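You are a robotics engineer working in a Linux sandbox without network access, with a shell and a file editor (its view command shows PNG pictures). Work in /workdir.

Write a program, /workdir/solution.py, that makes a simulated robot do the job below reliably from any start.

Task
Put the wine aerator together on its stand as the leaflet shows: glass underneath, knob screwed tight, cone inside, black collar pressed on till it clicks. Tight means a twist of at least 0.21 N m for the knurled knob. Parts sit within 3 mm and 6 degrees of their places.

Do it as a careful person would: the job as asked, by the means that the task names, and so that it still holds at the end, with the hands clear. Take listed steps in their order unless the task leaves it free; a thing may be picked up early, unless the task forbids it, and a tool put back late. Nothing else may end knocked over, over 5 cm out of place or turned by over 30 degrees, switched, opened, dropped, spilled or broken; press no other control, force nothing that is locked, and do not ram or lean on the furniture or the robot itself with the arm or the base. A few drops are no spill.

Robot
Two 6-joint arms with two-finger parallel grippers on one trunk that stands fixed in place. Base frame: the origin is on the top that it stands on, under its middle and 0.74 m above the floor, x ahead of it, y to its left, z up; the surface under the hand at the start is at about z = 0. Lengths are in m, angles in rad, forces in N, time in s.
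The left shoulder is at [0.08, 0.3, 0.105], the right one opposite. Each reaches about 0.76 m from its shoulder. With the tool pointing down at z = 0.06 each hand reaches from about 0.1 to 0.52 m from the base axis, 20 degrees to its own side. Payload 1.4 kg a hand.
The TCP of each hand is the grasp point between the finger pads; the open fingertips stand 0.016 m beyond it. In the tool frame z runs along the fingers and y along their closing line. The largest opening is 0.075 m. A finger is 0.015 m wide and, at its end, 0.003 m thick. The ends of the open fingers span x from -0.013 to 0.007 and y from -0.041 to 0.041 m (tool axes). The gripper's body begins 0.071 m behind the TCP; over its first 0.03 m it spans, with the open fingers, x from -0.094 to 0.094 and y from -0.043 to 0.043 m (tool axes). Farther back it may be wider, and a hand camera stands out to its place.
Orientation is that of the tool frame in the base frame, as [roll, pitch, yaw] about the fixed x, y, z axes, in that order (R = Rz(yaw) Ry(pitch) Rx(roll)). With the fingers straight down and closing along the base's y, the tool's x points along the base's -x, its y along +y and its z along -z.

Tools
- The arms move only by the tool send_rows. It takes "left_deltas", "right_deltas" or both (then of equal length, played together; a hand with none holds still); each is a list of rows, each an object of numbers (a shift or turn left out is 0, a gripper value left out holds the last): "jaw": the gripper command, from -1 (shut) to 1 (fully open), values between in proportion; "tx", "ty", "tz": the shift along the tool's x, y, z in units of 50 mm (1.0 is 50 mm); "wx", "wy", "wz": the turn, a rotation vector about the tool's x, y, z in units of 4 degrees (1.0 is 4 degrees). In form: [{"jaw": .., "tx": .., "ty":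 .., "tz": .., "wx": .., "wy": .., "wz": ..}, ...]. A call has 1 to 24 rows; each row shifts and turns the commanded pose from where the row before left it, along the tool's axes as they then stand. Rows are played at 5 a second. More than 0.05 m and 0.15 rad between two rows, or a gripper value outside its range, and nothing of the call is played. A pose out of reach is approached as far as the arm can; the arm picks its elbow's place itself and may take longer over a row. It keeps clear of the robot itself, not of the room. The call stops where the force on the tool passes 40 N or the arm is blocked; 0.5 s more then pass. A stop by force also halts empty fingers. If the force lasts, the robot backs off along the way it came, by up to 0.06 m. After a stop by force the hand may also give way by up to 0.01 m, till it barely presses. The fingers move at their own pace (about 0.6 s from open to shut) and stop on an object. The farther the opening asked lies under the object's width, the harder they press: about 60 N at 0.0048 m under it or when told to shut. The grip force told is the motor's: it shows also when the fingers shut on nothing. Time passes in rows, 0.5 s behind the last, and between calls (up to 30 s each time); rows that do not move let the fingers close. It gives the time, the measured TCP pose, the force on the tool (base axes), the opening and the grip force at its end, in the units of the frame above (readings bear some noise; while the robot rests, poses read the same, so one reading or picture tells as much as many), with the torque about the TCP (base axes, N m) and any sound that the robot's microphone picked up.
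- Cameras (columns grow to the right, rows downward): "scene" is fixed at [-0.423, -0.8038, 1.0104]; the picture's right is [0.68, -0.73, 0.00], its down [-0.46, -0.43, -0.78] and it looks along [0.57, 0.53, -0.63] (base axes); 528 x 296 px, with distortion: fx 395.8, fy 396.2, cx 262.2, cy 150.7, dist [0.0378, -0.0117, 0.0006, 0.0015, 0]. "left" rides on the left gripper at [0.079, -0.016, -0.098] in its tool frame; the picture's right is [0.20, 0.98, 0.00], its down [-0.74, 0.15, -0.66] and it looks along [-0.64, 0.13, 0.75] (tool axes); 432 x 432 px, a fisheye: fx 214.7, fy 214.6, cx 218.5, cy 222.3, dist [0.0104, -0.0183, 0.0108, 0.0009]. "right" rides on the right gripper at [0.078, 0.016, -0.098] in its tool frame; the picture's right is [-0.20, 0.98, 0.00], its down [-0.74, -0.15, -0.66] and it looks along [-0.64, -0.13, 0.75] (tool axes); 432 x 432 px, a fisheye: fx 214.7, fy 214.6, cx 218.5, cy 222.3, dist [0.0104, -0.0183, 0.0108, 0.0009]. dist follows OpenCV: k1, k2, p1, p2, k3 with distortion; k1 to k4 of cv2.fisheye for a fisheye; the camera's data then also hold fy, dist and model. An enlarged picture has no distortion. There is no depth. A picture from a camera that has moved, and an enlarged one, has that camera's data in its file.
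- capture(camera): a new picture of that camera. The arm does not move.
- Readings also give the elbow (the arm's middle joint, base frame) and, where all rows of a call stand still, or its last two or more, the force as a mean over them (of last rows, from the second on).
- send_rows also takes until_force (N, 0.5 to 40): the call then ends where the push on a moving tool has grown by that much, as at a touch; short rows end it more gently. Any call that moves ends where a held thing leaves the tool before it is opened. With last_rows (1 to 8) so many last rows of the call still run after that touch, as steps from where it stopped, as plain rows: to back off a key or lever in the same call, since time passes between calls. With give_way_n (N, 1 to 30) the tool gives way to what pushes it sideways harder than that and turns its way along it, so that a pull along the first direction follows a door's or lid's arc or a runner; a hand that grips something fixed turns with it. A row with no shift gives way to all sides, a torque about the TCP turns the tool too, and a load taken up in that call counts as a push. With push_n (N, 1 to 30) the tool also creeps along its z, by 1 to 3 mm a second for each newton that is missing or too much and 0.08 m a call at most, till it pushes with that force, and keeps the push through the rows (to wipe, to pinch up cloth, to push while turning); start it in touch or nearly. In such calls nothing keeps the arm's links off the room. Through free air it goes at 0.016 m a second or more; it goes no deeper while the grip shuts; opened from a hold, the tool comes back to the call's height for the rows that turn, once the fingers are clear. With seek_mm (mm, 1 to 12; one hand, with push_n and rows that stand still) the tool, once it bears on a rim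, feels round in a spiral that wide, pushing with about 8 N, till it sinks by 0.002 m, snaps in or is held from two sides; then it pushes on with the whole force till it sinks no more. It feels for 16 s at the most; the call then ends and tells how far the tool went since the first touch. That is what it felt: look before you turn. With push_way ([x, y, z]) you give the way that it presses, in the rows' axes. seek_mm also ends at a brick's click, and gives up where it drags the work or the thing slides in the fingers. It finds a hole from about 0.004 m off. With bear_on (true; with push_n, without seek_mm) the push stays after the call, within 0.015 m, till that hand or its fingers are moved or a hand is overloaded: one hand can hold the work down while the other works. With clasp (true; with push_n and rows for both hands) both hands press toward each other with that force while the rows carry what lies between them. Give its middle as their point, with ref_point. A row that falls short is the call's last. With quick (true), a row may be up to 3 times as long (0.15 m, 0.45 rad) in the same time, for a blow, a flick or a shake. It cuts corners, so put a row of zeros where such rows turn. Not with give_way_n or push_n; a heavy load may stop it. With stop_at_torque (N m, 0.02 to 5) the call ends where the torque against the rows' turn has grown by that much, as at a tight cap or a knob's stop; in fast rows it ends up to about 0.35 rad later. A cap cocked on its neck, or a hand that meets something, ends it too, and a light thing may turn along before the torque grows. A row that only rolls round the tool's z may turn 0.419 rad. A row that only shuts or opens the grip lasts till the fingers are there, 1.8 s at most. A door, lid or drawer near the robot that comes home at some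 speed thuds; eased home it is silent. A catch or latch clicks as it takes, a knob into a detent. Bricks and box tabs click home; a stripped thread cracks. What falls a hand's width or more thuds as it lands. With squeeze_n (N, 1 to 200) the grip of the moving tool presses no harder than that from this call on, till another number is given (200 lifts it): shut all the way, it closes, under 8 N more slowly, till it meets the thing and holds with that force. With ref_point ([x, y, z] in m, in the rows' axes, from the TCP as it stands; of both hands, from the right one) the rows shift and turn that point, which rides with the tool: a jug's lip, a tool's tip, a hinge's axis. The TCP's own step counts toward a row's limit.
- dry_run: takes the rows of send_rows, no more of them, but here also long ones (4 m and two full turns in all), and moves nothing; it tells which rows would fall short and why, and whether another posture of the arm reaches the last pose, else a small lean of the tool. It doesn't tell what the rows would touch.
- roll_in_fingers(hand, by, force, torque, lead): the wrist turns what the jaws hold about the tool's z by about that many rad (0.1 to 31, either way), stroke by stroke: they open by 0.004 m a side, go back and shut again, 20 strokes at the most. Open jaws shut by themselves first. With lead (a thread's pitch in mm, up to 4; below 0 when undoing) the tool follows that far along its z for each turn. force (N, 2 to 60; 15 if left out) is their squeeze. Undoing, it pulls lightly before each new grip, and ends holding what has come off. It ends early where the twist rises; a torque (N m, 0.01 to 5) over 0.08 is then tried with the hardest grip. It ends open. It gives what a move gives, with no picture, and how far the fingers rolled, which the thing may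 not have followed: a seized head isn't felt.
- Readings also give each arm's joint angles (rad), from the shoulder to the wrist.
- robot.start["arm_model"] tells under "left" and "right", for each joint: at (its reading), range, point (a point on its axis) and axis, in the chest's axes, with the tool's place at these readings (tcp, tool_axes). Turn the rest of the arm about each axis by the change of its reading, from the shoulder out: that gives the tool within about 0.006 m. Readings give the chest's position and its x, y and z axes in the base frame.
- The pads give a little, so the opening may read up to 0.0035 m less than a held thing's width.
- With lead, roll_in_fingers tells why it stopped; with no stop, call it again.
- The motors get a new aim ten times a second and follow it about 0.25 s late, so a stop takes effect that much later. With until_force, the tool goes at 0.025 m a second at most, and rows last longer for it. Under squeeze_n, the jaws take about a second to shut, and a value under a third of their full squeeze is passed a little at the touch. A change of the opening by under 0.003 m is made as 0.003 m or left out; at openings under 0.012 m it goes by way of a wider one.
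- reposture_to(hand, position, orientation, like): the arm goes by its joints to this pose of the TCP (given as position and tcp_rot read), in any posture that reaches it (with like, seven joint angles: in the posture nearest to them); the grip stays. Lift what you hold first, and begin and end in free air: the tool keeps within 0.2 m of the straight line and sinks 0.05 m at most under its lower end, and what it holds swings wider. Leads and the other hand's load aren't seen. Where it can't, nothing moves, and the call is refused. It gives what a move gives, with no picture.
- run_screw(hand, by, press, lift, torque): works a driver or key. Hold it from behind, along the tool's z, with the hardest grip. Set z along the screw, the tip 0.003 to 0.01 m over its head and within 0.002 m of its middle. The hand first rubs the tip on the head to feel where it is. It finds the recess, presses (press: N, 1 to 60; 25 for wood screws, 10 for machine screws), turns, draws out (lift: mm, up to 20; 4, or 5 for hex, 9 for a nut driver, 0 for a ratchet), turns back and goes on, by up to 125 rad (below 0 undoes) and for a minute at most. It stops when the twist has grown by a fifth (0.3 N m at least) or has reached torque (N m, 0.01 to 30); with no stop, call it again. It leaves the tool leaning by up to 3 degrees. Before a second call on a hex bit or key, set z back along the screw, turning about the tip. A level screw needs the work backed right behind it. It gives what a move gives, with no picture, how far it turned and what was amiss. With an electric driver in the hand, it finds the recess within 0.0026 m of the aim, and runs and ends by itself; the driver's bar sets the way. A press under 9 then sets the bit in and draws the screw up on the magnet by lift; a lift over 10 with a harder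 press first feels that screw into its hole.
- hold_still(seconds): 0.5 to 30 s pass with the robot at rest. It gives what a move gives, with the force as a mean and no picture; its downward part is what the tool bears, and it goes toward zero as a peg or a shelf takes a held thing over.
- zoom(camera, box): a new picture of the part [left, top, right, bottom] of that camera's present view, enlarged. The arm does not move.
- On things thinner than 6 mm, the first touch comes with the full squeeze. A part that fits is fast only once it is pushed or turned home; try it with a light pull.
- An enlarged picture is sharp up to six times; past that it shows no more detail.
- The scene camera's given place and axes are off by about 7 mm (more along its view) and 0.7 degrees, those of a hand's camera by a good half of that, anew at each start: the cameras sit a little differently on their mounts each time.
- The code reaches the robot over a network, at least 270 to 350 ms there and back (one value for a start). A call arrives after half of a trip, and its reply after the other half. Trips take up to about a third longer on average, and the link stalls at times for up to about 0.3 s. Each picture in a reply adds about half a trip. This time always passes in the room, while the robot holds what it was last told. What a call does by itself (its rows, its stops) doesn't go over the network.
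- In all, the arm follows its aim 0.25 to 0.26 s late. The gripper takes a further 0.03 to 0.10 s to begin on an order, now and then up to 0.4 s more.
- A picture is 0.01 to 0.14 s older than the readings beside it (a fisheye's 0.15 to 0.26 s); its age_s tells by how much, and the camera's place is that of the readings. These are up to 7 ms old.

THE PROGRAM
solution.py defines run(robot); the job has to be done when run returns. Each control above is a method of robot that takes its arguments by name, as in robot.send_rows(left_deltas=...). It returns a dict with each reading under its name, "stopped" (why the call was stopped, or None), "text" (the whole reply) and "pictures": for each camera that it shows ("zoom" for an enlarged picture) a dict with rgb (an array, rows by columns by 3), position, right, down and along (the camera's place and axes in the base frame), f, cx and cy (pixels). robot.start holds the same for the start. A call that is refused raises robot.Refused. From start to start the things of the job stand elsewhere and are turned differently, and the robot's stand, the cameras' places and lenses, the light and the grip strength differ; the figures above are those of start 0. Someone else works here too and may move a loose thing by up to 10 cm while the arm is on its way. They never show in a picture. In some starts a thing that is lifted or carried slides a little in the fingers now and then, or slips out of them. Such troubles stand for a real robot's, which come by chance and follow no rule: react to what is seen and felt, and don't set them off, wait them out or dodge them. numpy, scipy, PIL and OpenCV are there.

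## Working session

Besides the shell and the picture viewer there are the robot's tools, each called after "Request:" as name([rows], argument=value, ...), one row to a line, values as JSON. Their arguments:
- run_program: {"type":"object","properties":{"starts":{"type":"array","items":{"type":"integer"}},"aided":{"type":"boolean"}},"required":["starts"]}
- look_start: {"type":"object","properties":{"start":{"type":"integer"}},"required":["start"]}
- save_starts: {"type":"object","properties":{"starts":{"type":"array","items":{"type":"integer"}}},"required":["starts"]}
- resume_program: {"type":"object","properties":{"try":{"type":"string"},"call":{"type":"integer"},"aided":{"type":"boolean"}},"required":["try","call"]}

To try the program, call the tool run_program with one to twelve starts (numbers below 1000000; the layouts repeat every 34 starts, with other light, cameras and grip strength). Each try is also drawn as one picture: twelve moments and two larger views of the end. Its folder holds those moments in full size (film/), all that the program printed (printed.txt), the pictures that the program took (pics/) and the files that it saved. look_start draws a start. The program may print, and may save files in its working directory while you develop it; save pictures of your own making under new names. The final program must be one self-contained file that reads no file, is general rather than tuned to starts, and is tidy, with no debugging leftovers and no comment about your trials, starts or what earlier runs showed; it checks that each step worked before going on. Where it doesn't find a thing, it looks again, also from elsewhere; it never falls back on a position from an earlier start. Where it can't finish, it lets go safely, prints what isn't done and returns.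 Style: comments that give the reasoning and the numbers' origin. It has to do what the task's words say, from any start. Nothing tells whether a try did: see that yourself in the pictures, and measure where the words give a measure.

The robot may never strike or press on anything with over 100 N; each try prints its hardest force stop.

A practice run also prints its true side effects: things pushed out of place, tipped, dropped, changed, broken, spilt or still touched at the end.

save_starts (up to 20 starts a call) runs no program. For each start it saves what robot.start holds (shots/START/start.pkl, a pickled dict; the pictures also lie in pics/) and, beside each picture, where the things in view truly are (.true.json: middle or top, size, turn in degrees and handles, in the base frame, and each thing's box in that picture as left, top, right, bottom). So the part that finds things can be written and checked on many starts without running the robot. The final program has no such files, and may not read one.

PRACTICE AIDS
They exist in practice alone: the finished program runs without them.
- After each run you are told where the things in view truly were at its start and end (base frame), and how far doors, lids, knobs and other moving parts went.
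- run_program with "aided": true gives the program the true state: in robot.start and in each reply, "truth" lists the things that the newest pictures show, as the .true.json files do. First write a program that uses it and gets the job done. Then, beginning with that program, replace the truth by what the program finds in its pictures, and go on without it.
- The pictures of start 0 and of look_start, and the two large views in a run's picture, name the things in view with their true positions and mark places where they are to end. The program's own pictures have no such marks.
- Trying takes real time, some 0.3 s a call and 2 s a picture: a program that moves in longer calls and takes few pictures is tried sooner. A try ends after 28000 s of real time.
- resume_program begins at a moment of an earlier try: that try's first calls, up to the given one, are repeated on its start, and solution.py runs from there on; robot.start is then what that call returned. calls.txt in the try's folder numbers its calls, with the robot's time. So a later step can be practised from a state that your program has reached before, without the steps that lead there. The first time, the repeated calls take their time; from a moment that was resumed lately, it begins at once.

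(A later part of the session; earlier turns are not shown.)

```bash
cd /workdir && sed -n 250,490p src/job.py; cat src/parts.py; cat t47.py t52.py rs.sh fin.sh mk.sh
```

```text
        b = self.belief
        if b.parent[name] != STEPS[name].on:
            return False
        off = between(seat_of(name), b.local[name])
        self.say("seated?", name, (off[:3] * 1000).round(1), np.degrees(off[3:]).round(1))
        if name == "knob":
            # Once the thread has it, it can't be lifted off; it only has to be turned down.
            return off[2] < 0.0035
        return (max(np.linalg.norm(off[:2]), abs(off[2])) < 0.0024
                and np.linalg.norm(off[3:5 + bool(STEPS[name].ways)]) < np.radians(4.8))

    def press(self, hand):
        """Bear down on the gripped collar, harder by 4 N at a time, until it is heard to snap."""
        T, mouth = self.belief.pose(hand), apply(self.belief.pose("collar"), 0.02 * UP)
        q = self.planner.solve(hand, T)[0]
        for force in range(4, PRESS + 1, 4):
            if "snap" in self.heard:
                break
            self.ease(hand, T, 0.004, False, push_bias(hand, q, mouth, force))
            self.say("press", force, self.reply[hand + "_wrist_force"], self.heard)
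        self.ease(hand, T, 0.004, False)

    def press_again(self):
        """Grip a collar that sits on the body but has not clicked, and press it."""
        visit = cheapest(self.planner.somehow(self.planner.gives, "collar"))
        if visit is None:
            raise Trouble("no grip can press the collar")
        self.reach("collar", visit)
        with self.close_quarters(visit, 0):
            self.shut("collar", visit.grip, STEPS["collar"].squeeze)
            self.press(visit.grip.hand)
        self.withdraw(visit)
        if "snap" not in self.heard:
            raise Trouble("the collar has not clicked")

    def tighten(self):
        """Turn the knob clockwise, stroke by stroke, until it holds the twist TIGHT."""
        b, visit = self.belief, self.planner.somehow(self.planner.strokes)
        if visit is None:
            raise Trouble("no grip can turn the knob")
        hand, half = visit.grip.hand, visit.half

        def tool(angle):
            return b.pose("column") @ shift(z=b.local["knob"][2, 3]) @ visit.spin @ turn(2, angle) @ visit.grip.tool

        def swing(start, end, force=0, lift=0):
            """Turn about the stud while bearing down with that force, and give the twist that the knob then holds."""
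            poses = [moved_by(tool(a), lift * UP) for a in np.linspace(start, end, 2 + int(abs(end - start) / 0.13))]
            Q = self.planner.solve(hand, np.array([*poses, tool(end)] if lift else poses[1:]))[0]
            self.play(hand, self.shaken(hand, Q + [push_bias(hand, q, b.pose("knob")[:3, 3], force) for q in Q]))
            return self.reply[hand + "_wrist_torque"][2]

        def gap():
            """How far the knob still is over the wooden arm; one picture shows both, so the hand's error drops out."""
            return (inv(b.pose("arm")) @ b.pose("knob"))[2, 3] - (KNOB_HOME - seat_of("arm")[2, 3])

        def centre():
            """Measure the knob anew: a grip beside its axis would drag the stand about."""
            self.anchor(hand)
            self.pushed("base", 0.5)
            b.loosen("knob", spread([0, 0, 0.3], 0))
            self.confirm(hand, ["knob", "arm"], ring(b.pose("knob"), 0.03, -0.04, 0.025))

        def firm_stroke(wanted, force):
            """Feel the way in steps of 10 degrees, and stop too if the stand turns along; then ease the twist off.

            Gives the last angle and the top twist."""
            stops, before, top = np.linspace(half, -half, 1 + int(2 * half / 0.17)), b.pose("base"), 0
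            for start, angle in zip(stops, stops[1:]):
                twist = swing(start, angle, force)
                top = max(top, twist)
                self.say("   step", round(np.degrees(angle)), twist, self.reply[hand + "_wrist_force"])
                if top > 0.12:
                    self.pushed("base", 2)
                    self.look_aside(hand, ["base", "arm"])
                if twist >= wanted or abs(between(before, b.pose("base"))[5]) > np.radians(3):
                    break
            swing(angle, angle + 0.05)
            return angle + 0.05, top

        self.reach("knob", visit)
        angle, twist, firm, wanted, force = 0, 0, False, TIGHT, HOLD_DOWN
        # The stud's free 7 mm take 5.6 turns.
        needed = 5.6 * np.pi / half
        with self.close_quarters(visit, 0):
            for stroke in range(int(1.4 * needed) + 6):
                self.jaws(hand, visit.grip.parting)
                centre()
                # The fingertips are only 5 mm over the wooden arm, so they go back over it 6 mm higher.
                swing(angle, half, lift=0.006)
                centre()
                if np.linalg.norm(between(b.pose(hand), tool(half))[:2]) > 0.0008:
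                    self.ease(hand, tool(half))
                # A light grip slips, at about 0.15 N m, before it drags the stand round. It serves till the knob is
                # nearly down, the twist rises over the wrist's own 0.12 N m, or the strokes should long have sufficed.
                firm = firm or gap() < 0.4 * PITCH or twist > 0.12 or stroke > 1.1 * needed
                self.shut("knob", visit.grip, 200 if firm else 18)
                angle, twist = firm_stroke(wanted, force) if firm else (-half, swing(half, -half))
                self.say("stroke", firm, round(gap() * 1000, 1), round(np.degrees(angle)), twist)
                if firm and twist >= wanted:
                    break
                if firm and twist > 0.2:
                    # The stand or the pads gave way first: bear down harder, and give up a part of the margin.
                    wanted, force = max(wanted - 0.03, 0.27), min(force + 4, 2 * HOLD_DOWN)
                elif twist < 0.12:
                    b.local["knob"] = shift(z=-PITCH * (half - angle) / (2 * np.pi)) @ b.local["knob"]
            else:
                raise Trouble("the knob does not get tight")
        self.withdraw(visit)
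        b.put("arm", "column", seat_of("arm"), play_of("arm", 0.3, [0.4, 0.4, 1.5]))
        b.put("knob", "column", shift(z=KNOB_HOME), play_of("knob", [0.3, 0.3, 3], 0.5))
        self.pushed("base", 2)
        self.confirm(hand, ["base", "arm", "knob"])
        # Under the 3 mm that are allowed, by what the fit may err.
        if gap() > 0.0022:
            raise Trouble("the knob binds before it is down")

    # ---- the whole job

    def move(self, name, plan):
        """Carry out a plan. A grip that leads to trouble is thought less of the next time."""
        try:
            if self.belief.parent[name] not in SIDE:
                self.pick(name, plan.take)
            if plan.spot is None:
                self.fit(name, plan.give)
            else:
                self.set_down(name, plan.give, plan.spot)
        except Trouble:
            self.planner.failed[name, plan.take.grip.key] += 0.5
            raise

    def put_aside(self, name):
        """Leave a held part on a free spot of the table."""
        plan = self.planner.somehow(self.planner.aside, name, self.grip[self.belief.parent[name]])
        if plan is None:
            raise Trouble(f"no place is found to put the {name} down")
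        self.move(name, plan)

    def advance(self, name):
        """Do the next thing that a step needs."""
        b = self.belief
        if not self.seated(name):
            grip = self.grip.get(b.parent[name])
            plan = self.planner.somehow(self.planner.plan, name, grip)
            if grip and (plan is None or self.planner.failed[name, grip.key] >= 1):
                self.put_aside(name)
            elif plan is None:
                for hand in SIDE:
                    self.planner.choose_rest(hand)
                # It may have been seen wrongly, so it is looked for afresh.
                self.lose(name)
                raise Trouble(f"no way is found to bring the {name} to its place")
            else:
                self.say("plan", name, round(plan.cost, 1), plan.take.grip.hand, plan.spot is not None)
                self.move(name, plan)
            return
        if name == "knob":
            self.tighten()
        if name == "collar" and "snap" not in self.heard:
            self.press_again()
        self.done.append(name)

    def make_room(self):
        """Before anything is built, move those parts away that the stand would come to bar."""
        while self.unchecked:
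            name = self.unchecked[0]
            if self.belief.parent[name] in SIDE:
                self.put_aside(name)
            if plan := self.planner.rescue(name):
                self.say("rescue", name)
                self.move(name, plan)
            self.unchecked.pop(0)

    def go_on(self):
        """Find what is missing, and work on the first step that is still to do."""
        self.find_lost()
        if not self.surveyed:
            for hand in SIDE:
                self.planner.choose_rest(hand)
            self.surveyed = True
        self.done = [name for name in self.done if name not in self.undone()]
        self.make_room()
        if self.undone():
            self.advance(self.undone()[0])

    def undone(self):
        """The steps that were never finished, or whose part has left its seat since."""
        return [name for name, step in STEPS.items()
                if name not in self.done or self.belief.parent.get(name) != step.on]

    def clear(self, hand):
        """Empty a hand and take it away from the stand."""
        if name := self.held(hand):
            self.put_aside(name)
        self.to_rest(hand)

    def attempt(self, action, *arguments):
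        """Tell whether an action goes well. If not, say why, and feel what the hands still hold."""
        try:
            action(*arguments)
        except Trouble as trouble:
            print(f"Trouble: {trouble}.")
            for hand in SIDE:
                self.check_hold(hand)
            return False
        return True

    def report(self):
        """Say what is not done, and what no camera sees in its place any more now that the hands are clear.

        The glass, the knob and the sieve rest on the other parts, and so speak for those that they hide."""
        undone = self.undone()
        unseen = [name for name in ("glass", "knob", "sieve")
                  if name not in undone and not any(self.look(camera, [name], roam=1)[name] for camera in CAMERAS)]
        print(f"Not done: {', '.join(undone)}." if undone else "All steps are done.")
        if unseen:
            print(f"Not seen in place at the end: {', '.join(unseen)}.")

    def work(self):
        """Go on until all is done or too much has gone wrong; either way, end with empty hands clear of the stand."""
        for hand in SIDE:
            self.find_fingers(hand)
        troubles = 0
        # A step takes two rounds, to place its part and to finish it, and one more if the part is set down between.
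        for _ in range(4 * len(STEPS) + 2 * MOST_TROUBLES):
            troubles += not self.attempt(self.go_on)
            if not self.undone() or troubles > MOST_TROUBLES:
                break
        self.attempt(self.find_lost)
        for hand in SIDE:
            for _ in range(3):
                if self.attempt(self.clear, hand):
                    break
        self.attempt(self.report)


def run(robot):
    Job(robot).work()


# ======================================================================================================================
# The aerator
# ======================================================================================================================

# The profiles, in mm, are measured in enlarged pictures of the parts. Each part's frame has z along its axis as it
# sits on the stand, and z = 0 at its underside. The base has the column's socket at x = -50 and the dish's ring at
# x = 40; the wooden arm has its square head at x = 0 and its ring 90 mm on, so over the dish.
PARTS = {
    "base": Shape(
        Lathe([(0, 3), (55, 3), (55, 19.2), (54.2, 20), (0, 20)], box=(35, 0)),
        Lathe([(10.3, 20), (16, 20), (16, 60), (12.5, 60), (10.3, 57.8)], at=(-50, 0, 0), box=(0, 0)),
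        Lathe([(30.6, 20), (35, 20), (35, 26), (32.5, 26), (30.6, 23.8)], at=(40, 0, 0))),
    "dish": Shape(Lathe([(0, 0), (28.5, 0), (30, 1.5), (30, 17), (27.5, 17), (26, 15.5), (26, 4), (0, 4)])),
    "glass": Shape(Lathe([(0, 0), (23.2, 0), (25.9, 74), (24, 74, 0), (21.5, 6, 0), (0, 6)]), clear=True),
    "column": Shape(
        Lathe([(0, 0), (8.6, 0), (10, 1.4), (10, 130), (7, 130), (7, 144), (5.8, 145), (0, 145)], box=(0, 0)),
        Lathe([(0, 145), (4, 145), (4, 157.8), (3, 159), (0, 159)])),
    "arm": Shape(
        Lathe([(8.7, 0), (17, 0), (17, 16.4), (8.7, 16.4), (7.2, 15), (7.2, 1.6)], box=(0, 0)),
        Lathe([(0, 0), (11.9, 0), (11.9, 15.3), (0, 15.3)], at=(42, 0, 0), box=(15, 0)),
        Lathe([(15.1, 0), (25.6, 0), (25.6, 16.4), (17.1, 16.4), (15.1, 14.5)], at=(90, 0, 0))),
    "knob": Shape(Lathe([(0, 0), (11, 0), (11, 6), (16, 6), (16, 19.5), (14, 22), (0, 22)])),
    "body": Shape(Lathe([(0, 0), (14, 0), (14.8, 1), (14.8, 49.7), (23, 49.7), (23, 86), (21, 86), (19, 84),
                         (19, 54.5), (0, 54.5)])),
    "cone": Shape(Lathe([(0, 0), (15.6, 0), (18, 2.4), (18, 4), (6, 14), (6, 43), (4, 45), (0, 45)])),
    "collar": Shape(Lathe([(25.4, 0), (28.3, 0), (28.3, 44), (26.6, 44), (25, 42.4), (25, 20), (19, 16), (19, 8),
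                           (23.3, 8), (23.3, 2.7)])),
    "sieve": Shape(Lathe([(0, 0), (20.6, 0), (24.6, 5), (24.6, 11.9), (28.3, 11.9), (28.3, 23), (23.6, 23),
                          (21.5, 21), (21.5, 5.6), (0, 5.6)])),
}
# The leaflet stands on a leaning board. It is only to be kept clear of, so the wedge behind it counts as solid.
BOARD = [(-210, -96.5, 0), (210, -96.5, 0), (210, 38, 265), (-210, 38, 265)]
SHAPES = {**PARTS, "leaflet": Shape(Hull(BOARD + [(-210, 96.5, 0), (210, 96.5, 0)],
                                         list(zip(BOARD, np.roll(BOARD, 1, 0)))))}
TURNED = ("leaflet", "base", "column", "arm")   # the things that are not round
from t9 import *
def tumble(s,name,k,rng):
    b=world(s); p=Planner(b); p.map_room()
    for h in SIDE: p.choose_rest(h); b.joints[h]=p.rest[h]
    for o in itertools.takewhile(name.__ne__,STEPS): b.put(o,STEPS[o].on,seat_of(o),spread(0,0))
    at=b.pose(name)[:3,3]*[1,1,0]
    b.put(name,None,pose(p=at)@turn(2,rng.uniform(0,6.28))@RESTS[name][k],spread(0,0)); o=[]
    for _ in range(3):
        plan=p.somehow(p.plan,name)
        if plan is None: o.append('FAIL(takes %d)'%len(p.takes(name))); break
        o.append('%s%s%d%+d %.1f'%('' if plan.spot is None else '~',plan.take.grip.hand[0],plan.take.grip.key[1],round(lean(plan.take.grip)),plan.cost))
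        if plan.spot is None: break
        b.put(name,None,plan.spot,spread(0,0))
    return ' '.join(o)
rng=np.random.default_rng(1)
for name,k in [(a.split(':')[0],int(a.split(':')[1])) for a in sys.argv[1:]]:
    print(name,k,' | '.join(tumble(s,name,k,rng) for s in (0,2,3,4,5,6,7,8,10,11)),flush=True)
from t9 import *
rng=np.random.default_rng(1); name=sys.argv[1]
for s in (0,2,3,4,5,6,7,8,10,11):
    b=world(s); p=Planner(b); p.map_room()
    for h in SIDE: p.choose_rest(h); b.joints[h]=p.rest[h]
    for o in itertools.takewhile(name.__ne__,STEPS): b.put(o,STEPS[o].on,seat_of(o),spread(0,0))
    at=b.pose(name)[:3,3]*[1,1,0]; T=pose(p=at)@turn(2,rng.uniform(0,6.28))@RESTS[name][1]
    b.put(name,None,T,spread(0,0)); o=[]
    for g in grips(name,True):
        tool=T@spins(name)@g.tool; Q,m=p.solve(g.hand,tool); ok=m>.05
        if not ok.any(): continue
        r,_=p.clearance(g.hand,Q,g.opening,p.things(),p.rest[OTHER[g.hand]]); r[~ok]=-1
        o.append((round(1000*r.max(),1),g.hand[0],g.key[1],g.key[3]))
    print(s,at[:2].round(2),T[:3,2].round(2),[(float(a),*b) for a,*b in sorted(o)[::-1][:5]])
#!/bin/bash
# usage: rs.sh RUN CALL NSTEPS  -> solution.py that goes on from a checkpoint until NSTEPS steps are done
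cat > exp/resume.py <<F
class Enough(BaseException): pass
def run(robot):
    class K(J):
        def advance(j,name):
            if len(j.done)>=$3: raise Enough
            super().advance(name)
        def find_fingers(j,h): pass
    def f():
        j=restore(dev(K),robot,'$1',$2); j.planner.caution=1
        try: finish(j)
        except Enough: pass
    logged(f)
F
./mk.sh exp/util.py exp/harness.py exp/e17.py exp/resume.py
#!/bin/bash
# the final program: the sources without the logging lines
cd /workdir; cat src/{kin,cam,shape,parts,spec,body,fit,belief,plan,rig,spot,find,job}.py | grep -v '^ *self\.\(say\|note\)(' > ${1:-solution.py}
#!/bin/bash
# usage: mk.sh [exp files...]  -> solution.py (core + dev files)
cat src/{kin,cam,shape,parts,spec,body,fit,belief,plan,rig,spot,find,job}.py "$@" > solution.py
```

```bash
cd /workdir && cat src/rig.py; cat src/belief.py
```

```text
# ======================================================================================================================
# Moving and looking
# ======================================================================================================================

# Of a rightly placed outline only 0.3 to 0.6 lies on sure edges, as steel and clear parts have faint ones; of a wrong
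# one, by chance, about 0.1.
GOOD_FIT, SURE_FIT = 0.17, 0.3


class Trouble(Exception):
    """A step did not go as planned; the job takes stock and goes on from what it then sees."""


class Rig:
    """The robot's arms and cameras, tied to the belief."""

    def __init__(self, robot):
        self.robot, self.belief, self.opening, self.grip, self.heard = robot, Belief(), {}, {}, ""
        self.read(robot.start)
        self.planner = Planner(self.belief)
        # Rows count from the commanded pose, which no reading gives, so it is kept here.
        self.aim = {hand: read_pose(robot.start, hand) for hand in SIDE}
        self.lens = {camera: View(picture) for camera, picture in robot.start["pictures"].items()}
        # The task gives the scene camera's error as 7 mm, more along its view, and 0.7 degrees; a hand's is half that.
        T = self.lens["scene"].T
        self.belief.put("scene camera", None, T, spread(np.array([7, 7, 14]), 0.7))
        for hand in SIDE:
            self.belief.put(hand + " camera", hand, MOUNT[hand], spread(3.5, 0.35))

    def read(self, reply):
        """Take in a reply's readings. The tool's pose has more digits than the joints, so they are reckoned from it."""
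        self.reply = reply
        for hand in SIDE:
            q, finer = read_joints(reply, hand), ik(hand, read_pose(reply, hand))[0]
            self.belief.moved(hand, finer if abs(finer - q).max() < 0.02 else q)
            self.opening[hand] = reply[hand + "_gripper_width"]

    def call(self, control, **arguments):
        """Use one of the robot's controls, and keep what its microphone heard."""
        try:
            reply = getattr(self.robot, control)(**arguments)
        except self.robot.Refused as refusal:
            raise Trouble(f"{control} was refused: {refusal}")
        self.heard += "".join(row for row in reply["text"].splitlines() if row.startswith("heard"))
        return reply

    def held(self, hand):
        return next((name for name in PARTS if self.belief.parent.get(name) == hand), None)

    def grasps(self, hand):
        """The pads give, so the opening reads up to 3.5 mm under the part's width."""
        return -0.005 < self.opening[hand] - self.grip[hand].width < 0.003

    # ---- moving

    def send(self, hand, rows, **options):
        for i in range(0, len(rows), 24):
            self.read(self.call("send_rows", **{hand + "_deltas": rows[i:i + 24]}, **options))
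            if self.reply["stopped"]:
                self.aim[hand] = read_pose(self.reply, hand)
                raise Trouble(f"the {hand} arm stopped: {self.reply['stopped']}")
            # The robot's own guard holds a row back without stopping the call. The tremble's few mm don't matter.
            short = re.search(r"would meet.*?short by ([.\d]+) m", self.reply["text"])
            if short and float(short[1]) > 0.007:
                self.aim[hand] = read_pose(self.reply, hand)
                self.planner.barred[hand].append(self.belief.joints[hand])
                raise Trouble(f"the {hand} arm comes too near the robot itself")

    def play(self, hand, Q):
        """Command these joint readings one after the other, as rows of at most 0.035 m and 0.12 rad."""
        rows = []
        for goal in fk(hand, Q):
            for T in line(self.aim[hand], goal, 0.035, 0.12):
                D = inv(self.aim[hand]) @ T
                steps = np.r_[D[:3, 3] / 0.05, rotvec(D[:3, :3]) / np.radians(4)]
                rows.append(dict(zip(("tx", "ty", "tz", "wx", "wy", "wz"), steps.tolist())))
                self.aim[hand] = T
        self.send(hand, rows)

    def jaws(self, hand, opening, squeeze=200):
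        self.send(hand, [{"jaw": float(np.clip(opening / 0.0375 - 1, -1, 1))}], squeeze_n=squeeze)

    def shaken(self, hand, Q, swing=0.9):
        """Joint waypoints with a tremble that lifts the joints' friction, dying away at the last one.

        A joint sticks anywhere within its band, which is its friction over its stiffness; the shoulder's grows with
        the load. Swung to and fro by ever less, it comes to rest in the middle. The elbow swings against the shoulder,
        so that the tool hardly moves."""
        reach = np.linalg.norm(fk(hand, Q[-1])[:2, 3] - [0.06, 0.3 * SIDE[hand]])
        band = np.array([0.005, 0.002 + 0.031 * reach, -0.0115, 0.012, 0.010, 0.0085])
        size = np.r_[np.full(len(Q) - 1, swing), np.linspace(1.85, 0.4, 12), 0]
        Q = np.vstack([Q, np.tile(Q[-1], (12, 1))])
        return Q + (size * (-1) ** np.arange(len(Q)))[:, None] * band

    def anchor(self, hand):
        """At rest in free air the tool hangs where its command puts it, so the reading tells the command's sag.

        Under 2 mm, the difference is as likely what is left of the friction, and is only taken in part."""
        now = read_pose(self.reply, hand)
        d = between(self.aim[hand], now)
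        share = 0.4 if np.linalg.norm(d[:3]) < 0.002 else 0.8
        self.aim[hand] = nudge(self.aim[hand], share * d, self.aim[hand][:3, 3])

    def ease(self, hand, T, step=0.008, free=True, bias=0):
        """Go straight to a true tool pose, to about half a millimetre. Free: nothing is touched there."""
        q = np.clip(self.planner.solve(hand, T)[0], Q_LOW + 0.02, Q_HIGH - 0.02)
        if np.linalg.norm(between(fk(hand, q + self.belief.correction(hand)), T)[:3]) > 0.02:
            raise Trouble(f"a pose is out of the {hand} arm's reach")
        self.play(hand, self.shaken(hand, ik(hand, line(self.aim[hand], fk(hand, q + bias), step, 0.05))[0]))
        if free:
            self.anchor(hand)

    def travel(self, hand, q):
        """Go round everything to these joint readings, at about 0.11 m/s, and slowing at each corner."""
        name = self.held(hand)
        load = None if name is None else balls((apply(self.belief.local[name], SHAPES[name].skin), 3, 4))
        way = self.planner.path(hand, self.belief.joints[hand], q, self.opening[hand], load)
        if way is None:
            raise Trouble(f"the {hand} arm finds no free path")
        Q = []
        for a, b in zip(way, way[1:]):
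            tips = fk(hand, np.linspace(a, b, 9))[:, :3, 3]
            n = int(max(np.linalg.norm(np.diff(tips, axis=0), axis=1).sum() / 0.022, abs(b - a).max() / 0.07)) + 2
            u = np.linspace(0, 1, n + 1)[1:, None]
            Q += [*(a + (b - a) * (u - 0.6 * np.sin(2 * np.pi * u) / (2 * np.pi))), b]
        self.play(hand, np.vstack([Q, self.shaken(hand, q[None])]))
        self.anchor(hand)

    # ---- looking

    def blank(self, camera):
        """The camera's view as it is believed to stand, without a new picture."""
        view = copy.copy(self.lens[camera])
        view.T = self.belief.pose(camera + " camera")
        view.camera = camera
        return view

    def picture(self, camera, P=None):
        """A new picture, enlarged so that it just holds the points P if they are given."""
        view = self.blank(camera)
        box = None if P is None else view.box(P)
        if box is None:
            picture = self.call("capture", camera=camera)["pictures"][camera]
        else:
            picture = self.call("zoom", camera=camera, box=box)["pictures"]["zoom"]
        new = View(picture)
        new.T, new.camera = view.T, camera
        return new

    def screens(self, camera, name):
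        """What may hide a thing from a camera: shape, pose and slack."""
        b = self.belief
        found = [(SHAPES[other], b.pose(other), -0.0003) for other in SHAPES if other in b.local and other != name]
        rough = [MAST_BALLS[:, :4], *(foot[:, :4] for foot in FOOT_BALLS.values())]
        for hand in SIDE:
            found.append((gripper(round(self.opening[hand] * 1000)), b.pose(hand), 0.0006 if hand == camera else 0.002))
            if hand != camera:
                centres, radii, _ = arm_balls(hand, b.joints[hand] + b.correction(hand), self.opening[hand])
                rough.append(np.c_[centres, radii][radii > 0.015])
        rough = np.vstack(rough)
        return found + [(Balls(rough[:, :3], rough[:, 3]), np.eye(4), 0.0)]

    def match(self, view, name, shape=None):
        """Fit a thing in a picture. Gives the quality (None: out of sight), what could be learnt, and the pose.

        A fit counts for nothing if it is farther from the belief than chi-square 30, one in 25000 for six numbers."""
        b, frame = self.belief, view.camera + " camera"
        view.T = b.pose(frame)
        T0, D = b.seen_from(name, frame)
        screens = self.screens(view.camera, name) if shape is None else ()
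        shape = shape or SHAPES[name]
        E = outline(view, shape, T0, screens)
        if len(E) < 25:
            return None, None, T0
        P = apply(T0, E[:, :3])
        if name in SHAPES:
            # A thing that is 1 % smaller than its model seems 1 % farther away.
            ray = P.mean(0) - view.T[:3, 3]
            T0, D[:3, b.slot[name + " size"]] = moved_by(T0, b.error[name + " size"] * ray), ray[:, None]
        # The glass bends what shows through it, and the leaflet's board is only roughly modelled.
        floor = fit_floor(view, P, T0[:3, 3]) * {"glass": 5, "leaflet": 60}.get(name, 1)
        cov = D @ b.P @ D.T + floor + spread(0.3, 0.3)
        T, H, quality = locate(view, shape, T0, cov, screens)
        x, info = between(T0, T), np.linalg.inv(cov)
        self.note(view, name, T0, T, quality, x @ info @ x, len(E), cov)
        soften = np.linalg.inv(np.eye(6) + H @ floor)
        return quality * (x @ info @ x < 30), (D, soften @ H, soften @ (H + info) @ x), T

    def pushed(self, name, mm):
        """Allow that a thing on the table has been pushed a little, and turned by as many degrees."""
        if self.belief.parent[name] is None:
            self.belief.loosen(name, on_table(self.belief.pose(name), mm, mm * (name in TURNED), 0))

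    def jolted(self, name, mm, degrees):
        """Allow that a part has shifted in the fingers or in its seat."""
        grip = self.grip.get(self.belief.parent[name])
        self.belief.loosen(name, grip.play(mm, degrees) if grip else play_of(name, mm, degrees))

    def measure(self, view, name, roam=0, least=GOOD_FIT):
        """Learn from a thing's fit if that is good, and tell whether it is (None: out of sight).

        With roam, a fit in doubt gives way to one a quarter better, as far off as the thing may have shifted."""
        b = self.belief
        quality, lesson, _ = self.match(view, name)
        if quality is None:
            return None
        if roam and quality < SURE_FIT:
            kept = b.P.copy()
            # A scrap of outline that already fits fairly must not drag the whole stand along.
            self.pushed(b.root(name), 8 if b.parent[name] is None else 4 if quality < GOOD_FIT else 1)
            if b.parent[name] in SIDE:
                self.jolted(name, 4 * roam, 6 * roam)
            elif b.parent[name]:
                self.jolted(name, 0.5, 1.2)
            rival = self.match(view, name)
            if (rival[0] or 0) > 1.25 * max(quality, GOOD_FIT):
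                quality, lesson, _ = rival
            else:
                b.P = kept
        # The edges of clear glass are faint: it fits about 0.7 times as well as the other parts.
        seen = bool(quality >= least * (0.7 if name == "glass" else 1))
        if seen:
            b.learn(*lesson)
        return seen

    def look(self, camera, names, P=None, roam=0, least=GOOD_FIT):
        """Measure things in one picture of the points P, or of the first thing as a whole, with room for the doubt."""
        view = self.blank(camera)
        T = self.belief.pose(names[0])
        E = outline(view, SHAPES[names[0]], T, self.screens(camera, names[0]), 2.0 if camera in SIDE else 0.7)
        if len(E) < 12:
            return dict.fromkeys(names)
        P = apply(T, E[:, :3]) if P is None else P
        doubt = self.belief.doubt(names[0], camera + " camera")[:3, :3]
        margin = 0.007 * max(roam, 1) + 2.5 * np.sqrt(np.trace(doubt) / 2)
        view = self.picture(camera, padded(P, margin))
        return {name: self.measure(view, name, roam, least) for name in names}

    def look_aside(self, hand, names, P=None):
        """Measure things with the two other cameras: they see the depth that this hand's can only judge by size."""
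        for camera in ("scene", OTHER[hand]):
            self.look(camera, names, P)

    def find_fingers(self, hand):
        """The open fingers in a hand's picture tell how its camera sits on the mount."""
        quality, lesson, _ = self.match(self.picture(hand), hand, gripper(round(self.opening[hand] * 1000), True))
        if (quality or 0) >= GOOD_FIT:
            self.belief.learn(*lesson)


# ======================================================================================================================
# What is known
# ======================================================================================================================

PLAY = 0.002    # rad: a joint's backlash, which is about a millimetre at the tool
DRIFT = 0.004   # rad: how much a joint's offset changes, by sag, while the arm turns by a radian
SIZE = 0.008    # how far a model's size may be off: 0.4 mm in 50


class Belief:
    """One Kalman filter over all that is uncertain: the cameras' mounts, the arms' joints and the things.

    Each frame has a pose in its parent (None is the table) and six error states; an arm has six for its
    joints' offsets and six for their play. As all share one covariance, an error that is common to a held
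    part and its seat drops out of the move between them."""

    def __init__(self):
        self.parent, self.local, self.joints = {}, {}, {}
        self.error = {hand + kind: np.zeros(6) for hand in SIDE for kind in (" offset", " play")}
        self.error.update({name + " size": np.zeros(1) for name in SHAPES})
        widths = (dict.fromkeys(["scene camera", "left camera", "right camera", *SHAPES], 6)
                  | {name: len(x) for name, x in self.error.items()})
        self.slot = {name: slice(end - widths[name], end)
                     for name, end in zip(widths, itertools.accumulate(widths.values()))}
        self.P = np.zeros((sum(widths.values()),) * 2)
        for hand in SIDE:
            # Offsets of 1.7 degrees a joint, 3 in the roll, add up to the 2 to 6 that the tool is said to be off.
            self.redraw(hand + " offset", np.diag([0.03] * 5 + [0.05]) ** 2)
            self.relax(hand)
        for name in SHAPES:
            self.redraw(name + " size", SIZE ** 2)

    def loosen(self, name, cov):
        self.P[self.slot[name], self.slot[name]] += cov

    def redraw(self, name, cov):
        """Drop all that was learnt of these states."""
        self.P[self.slot[name]] = self.P[:, self.slot[name]] = 0
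        self.loosen(name, cov)
        if name in self.error:
            self.error[name][:] = 0

    def put(self, name, parent, T, cov):
        """Place a frame anew; the covariance is in its own axes."""
        self.parent[name], self.local[name] = parent, T
        self.redraw(name, cov)

    def forget(self, name):
        self.parent.pop(name, None)
        self.local.pop(name, None)

    def correction(self, hand):
        """What has to be added to an arm's joint readings to give its true angles."""
        return self.error[hand + " offset"] + self.error[hand + " play"]

    def frame(self, name):
        """A frame's pose, and the twists by which it moves with each state."""
        if name is None or name in SIDE:
            J = np.zeros((6, len(self.P)))
            if name is None:
                return np.eye(4), J
            q = self.joints[name] + self.correction(name)
            J[:, self.slot[name + " offset"]] = J[:, self.slot[name + " play"]] = joint_twists(name, q)
            return fk(name, q), J
        T, J = self.frame(self.parent[name])
        T = T @ self.local[name]
        J[:, self.slot[name]] += own_twists(T)
        return T, J

    def pose(self, name):
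        return self.frame(name)[0]

    def seen_from(self, name, other):
        """A frame's pose, and its shift and turn against another frame for each state."""
        T, J = self.frame(name)
        return T, about(T[:3, 3]) @ (J - self.frame(other)[1])

    def doubt(self, name, other):
        """The covariance of one frame's pose against another."""
        D = self.seen_from(name, other)[1]
        return D @ self.P @ D.T

    def moved(self, hand, q):
        """Take new joint readings. The play is drawn anew as a joint turns; sag makes the offsets drift."""
        travel = abs(q - self.joints.get(hand, q))
        self.joints[hand] = q
        s, keep = self.slot[hand + " play"], np.exp(-np.maximum(travel - 0.001, 0) / 0.08)
        self.error[hand + " play"] *= keep
        self.P[s] *= keep[:, None]
        self.P[:, s] *= keep
        self.loosen(hand + " play", np.diag(1 - keep ** 2) * PLAY ** 2)
        self.loosen(hand + " offset", np.eye(6) * DRIFT ** 2 * min(np.linalg.norm(travel), 1))

    def relax(self, hand, size=PLAY):
        """Draw the play anew: under load the links give way beyond what the motors read, and spring back after."""
        self.redraw(hand + " play", np.eye(6) * size ** 2)

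    def root(self, name):
        """The thing on the table or in a hand that this one rides on."""
        return self.root(self.parent[name]) if self.parent[name] in SHAPES else name

    def learn(self, D, H, g):
        """Take a measurement of D x in information form: its cost is x' D' H D x / 2 - g' D x."""
        K = self.P @ D.T @ np.linalg.inv(np.eye(len(H)) + H @ D @ self.P @ D.T)
        x = K @ g
        self.P -= K @ H @ D @ self.P
        self.P = (self.P + self.P.T) / 2
        for name, s in self.slot.items():
            if name in self.error:
                self.error[name] += x[s]
            elif name in self.local:
                self.local[name] = self.local[name] @ pose(rot(x[s][3:]), x[s][:3])
```

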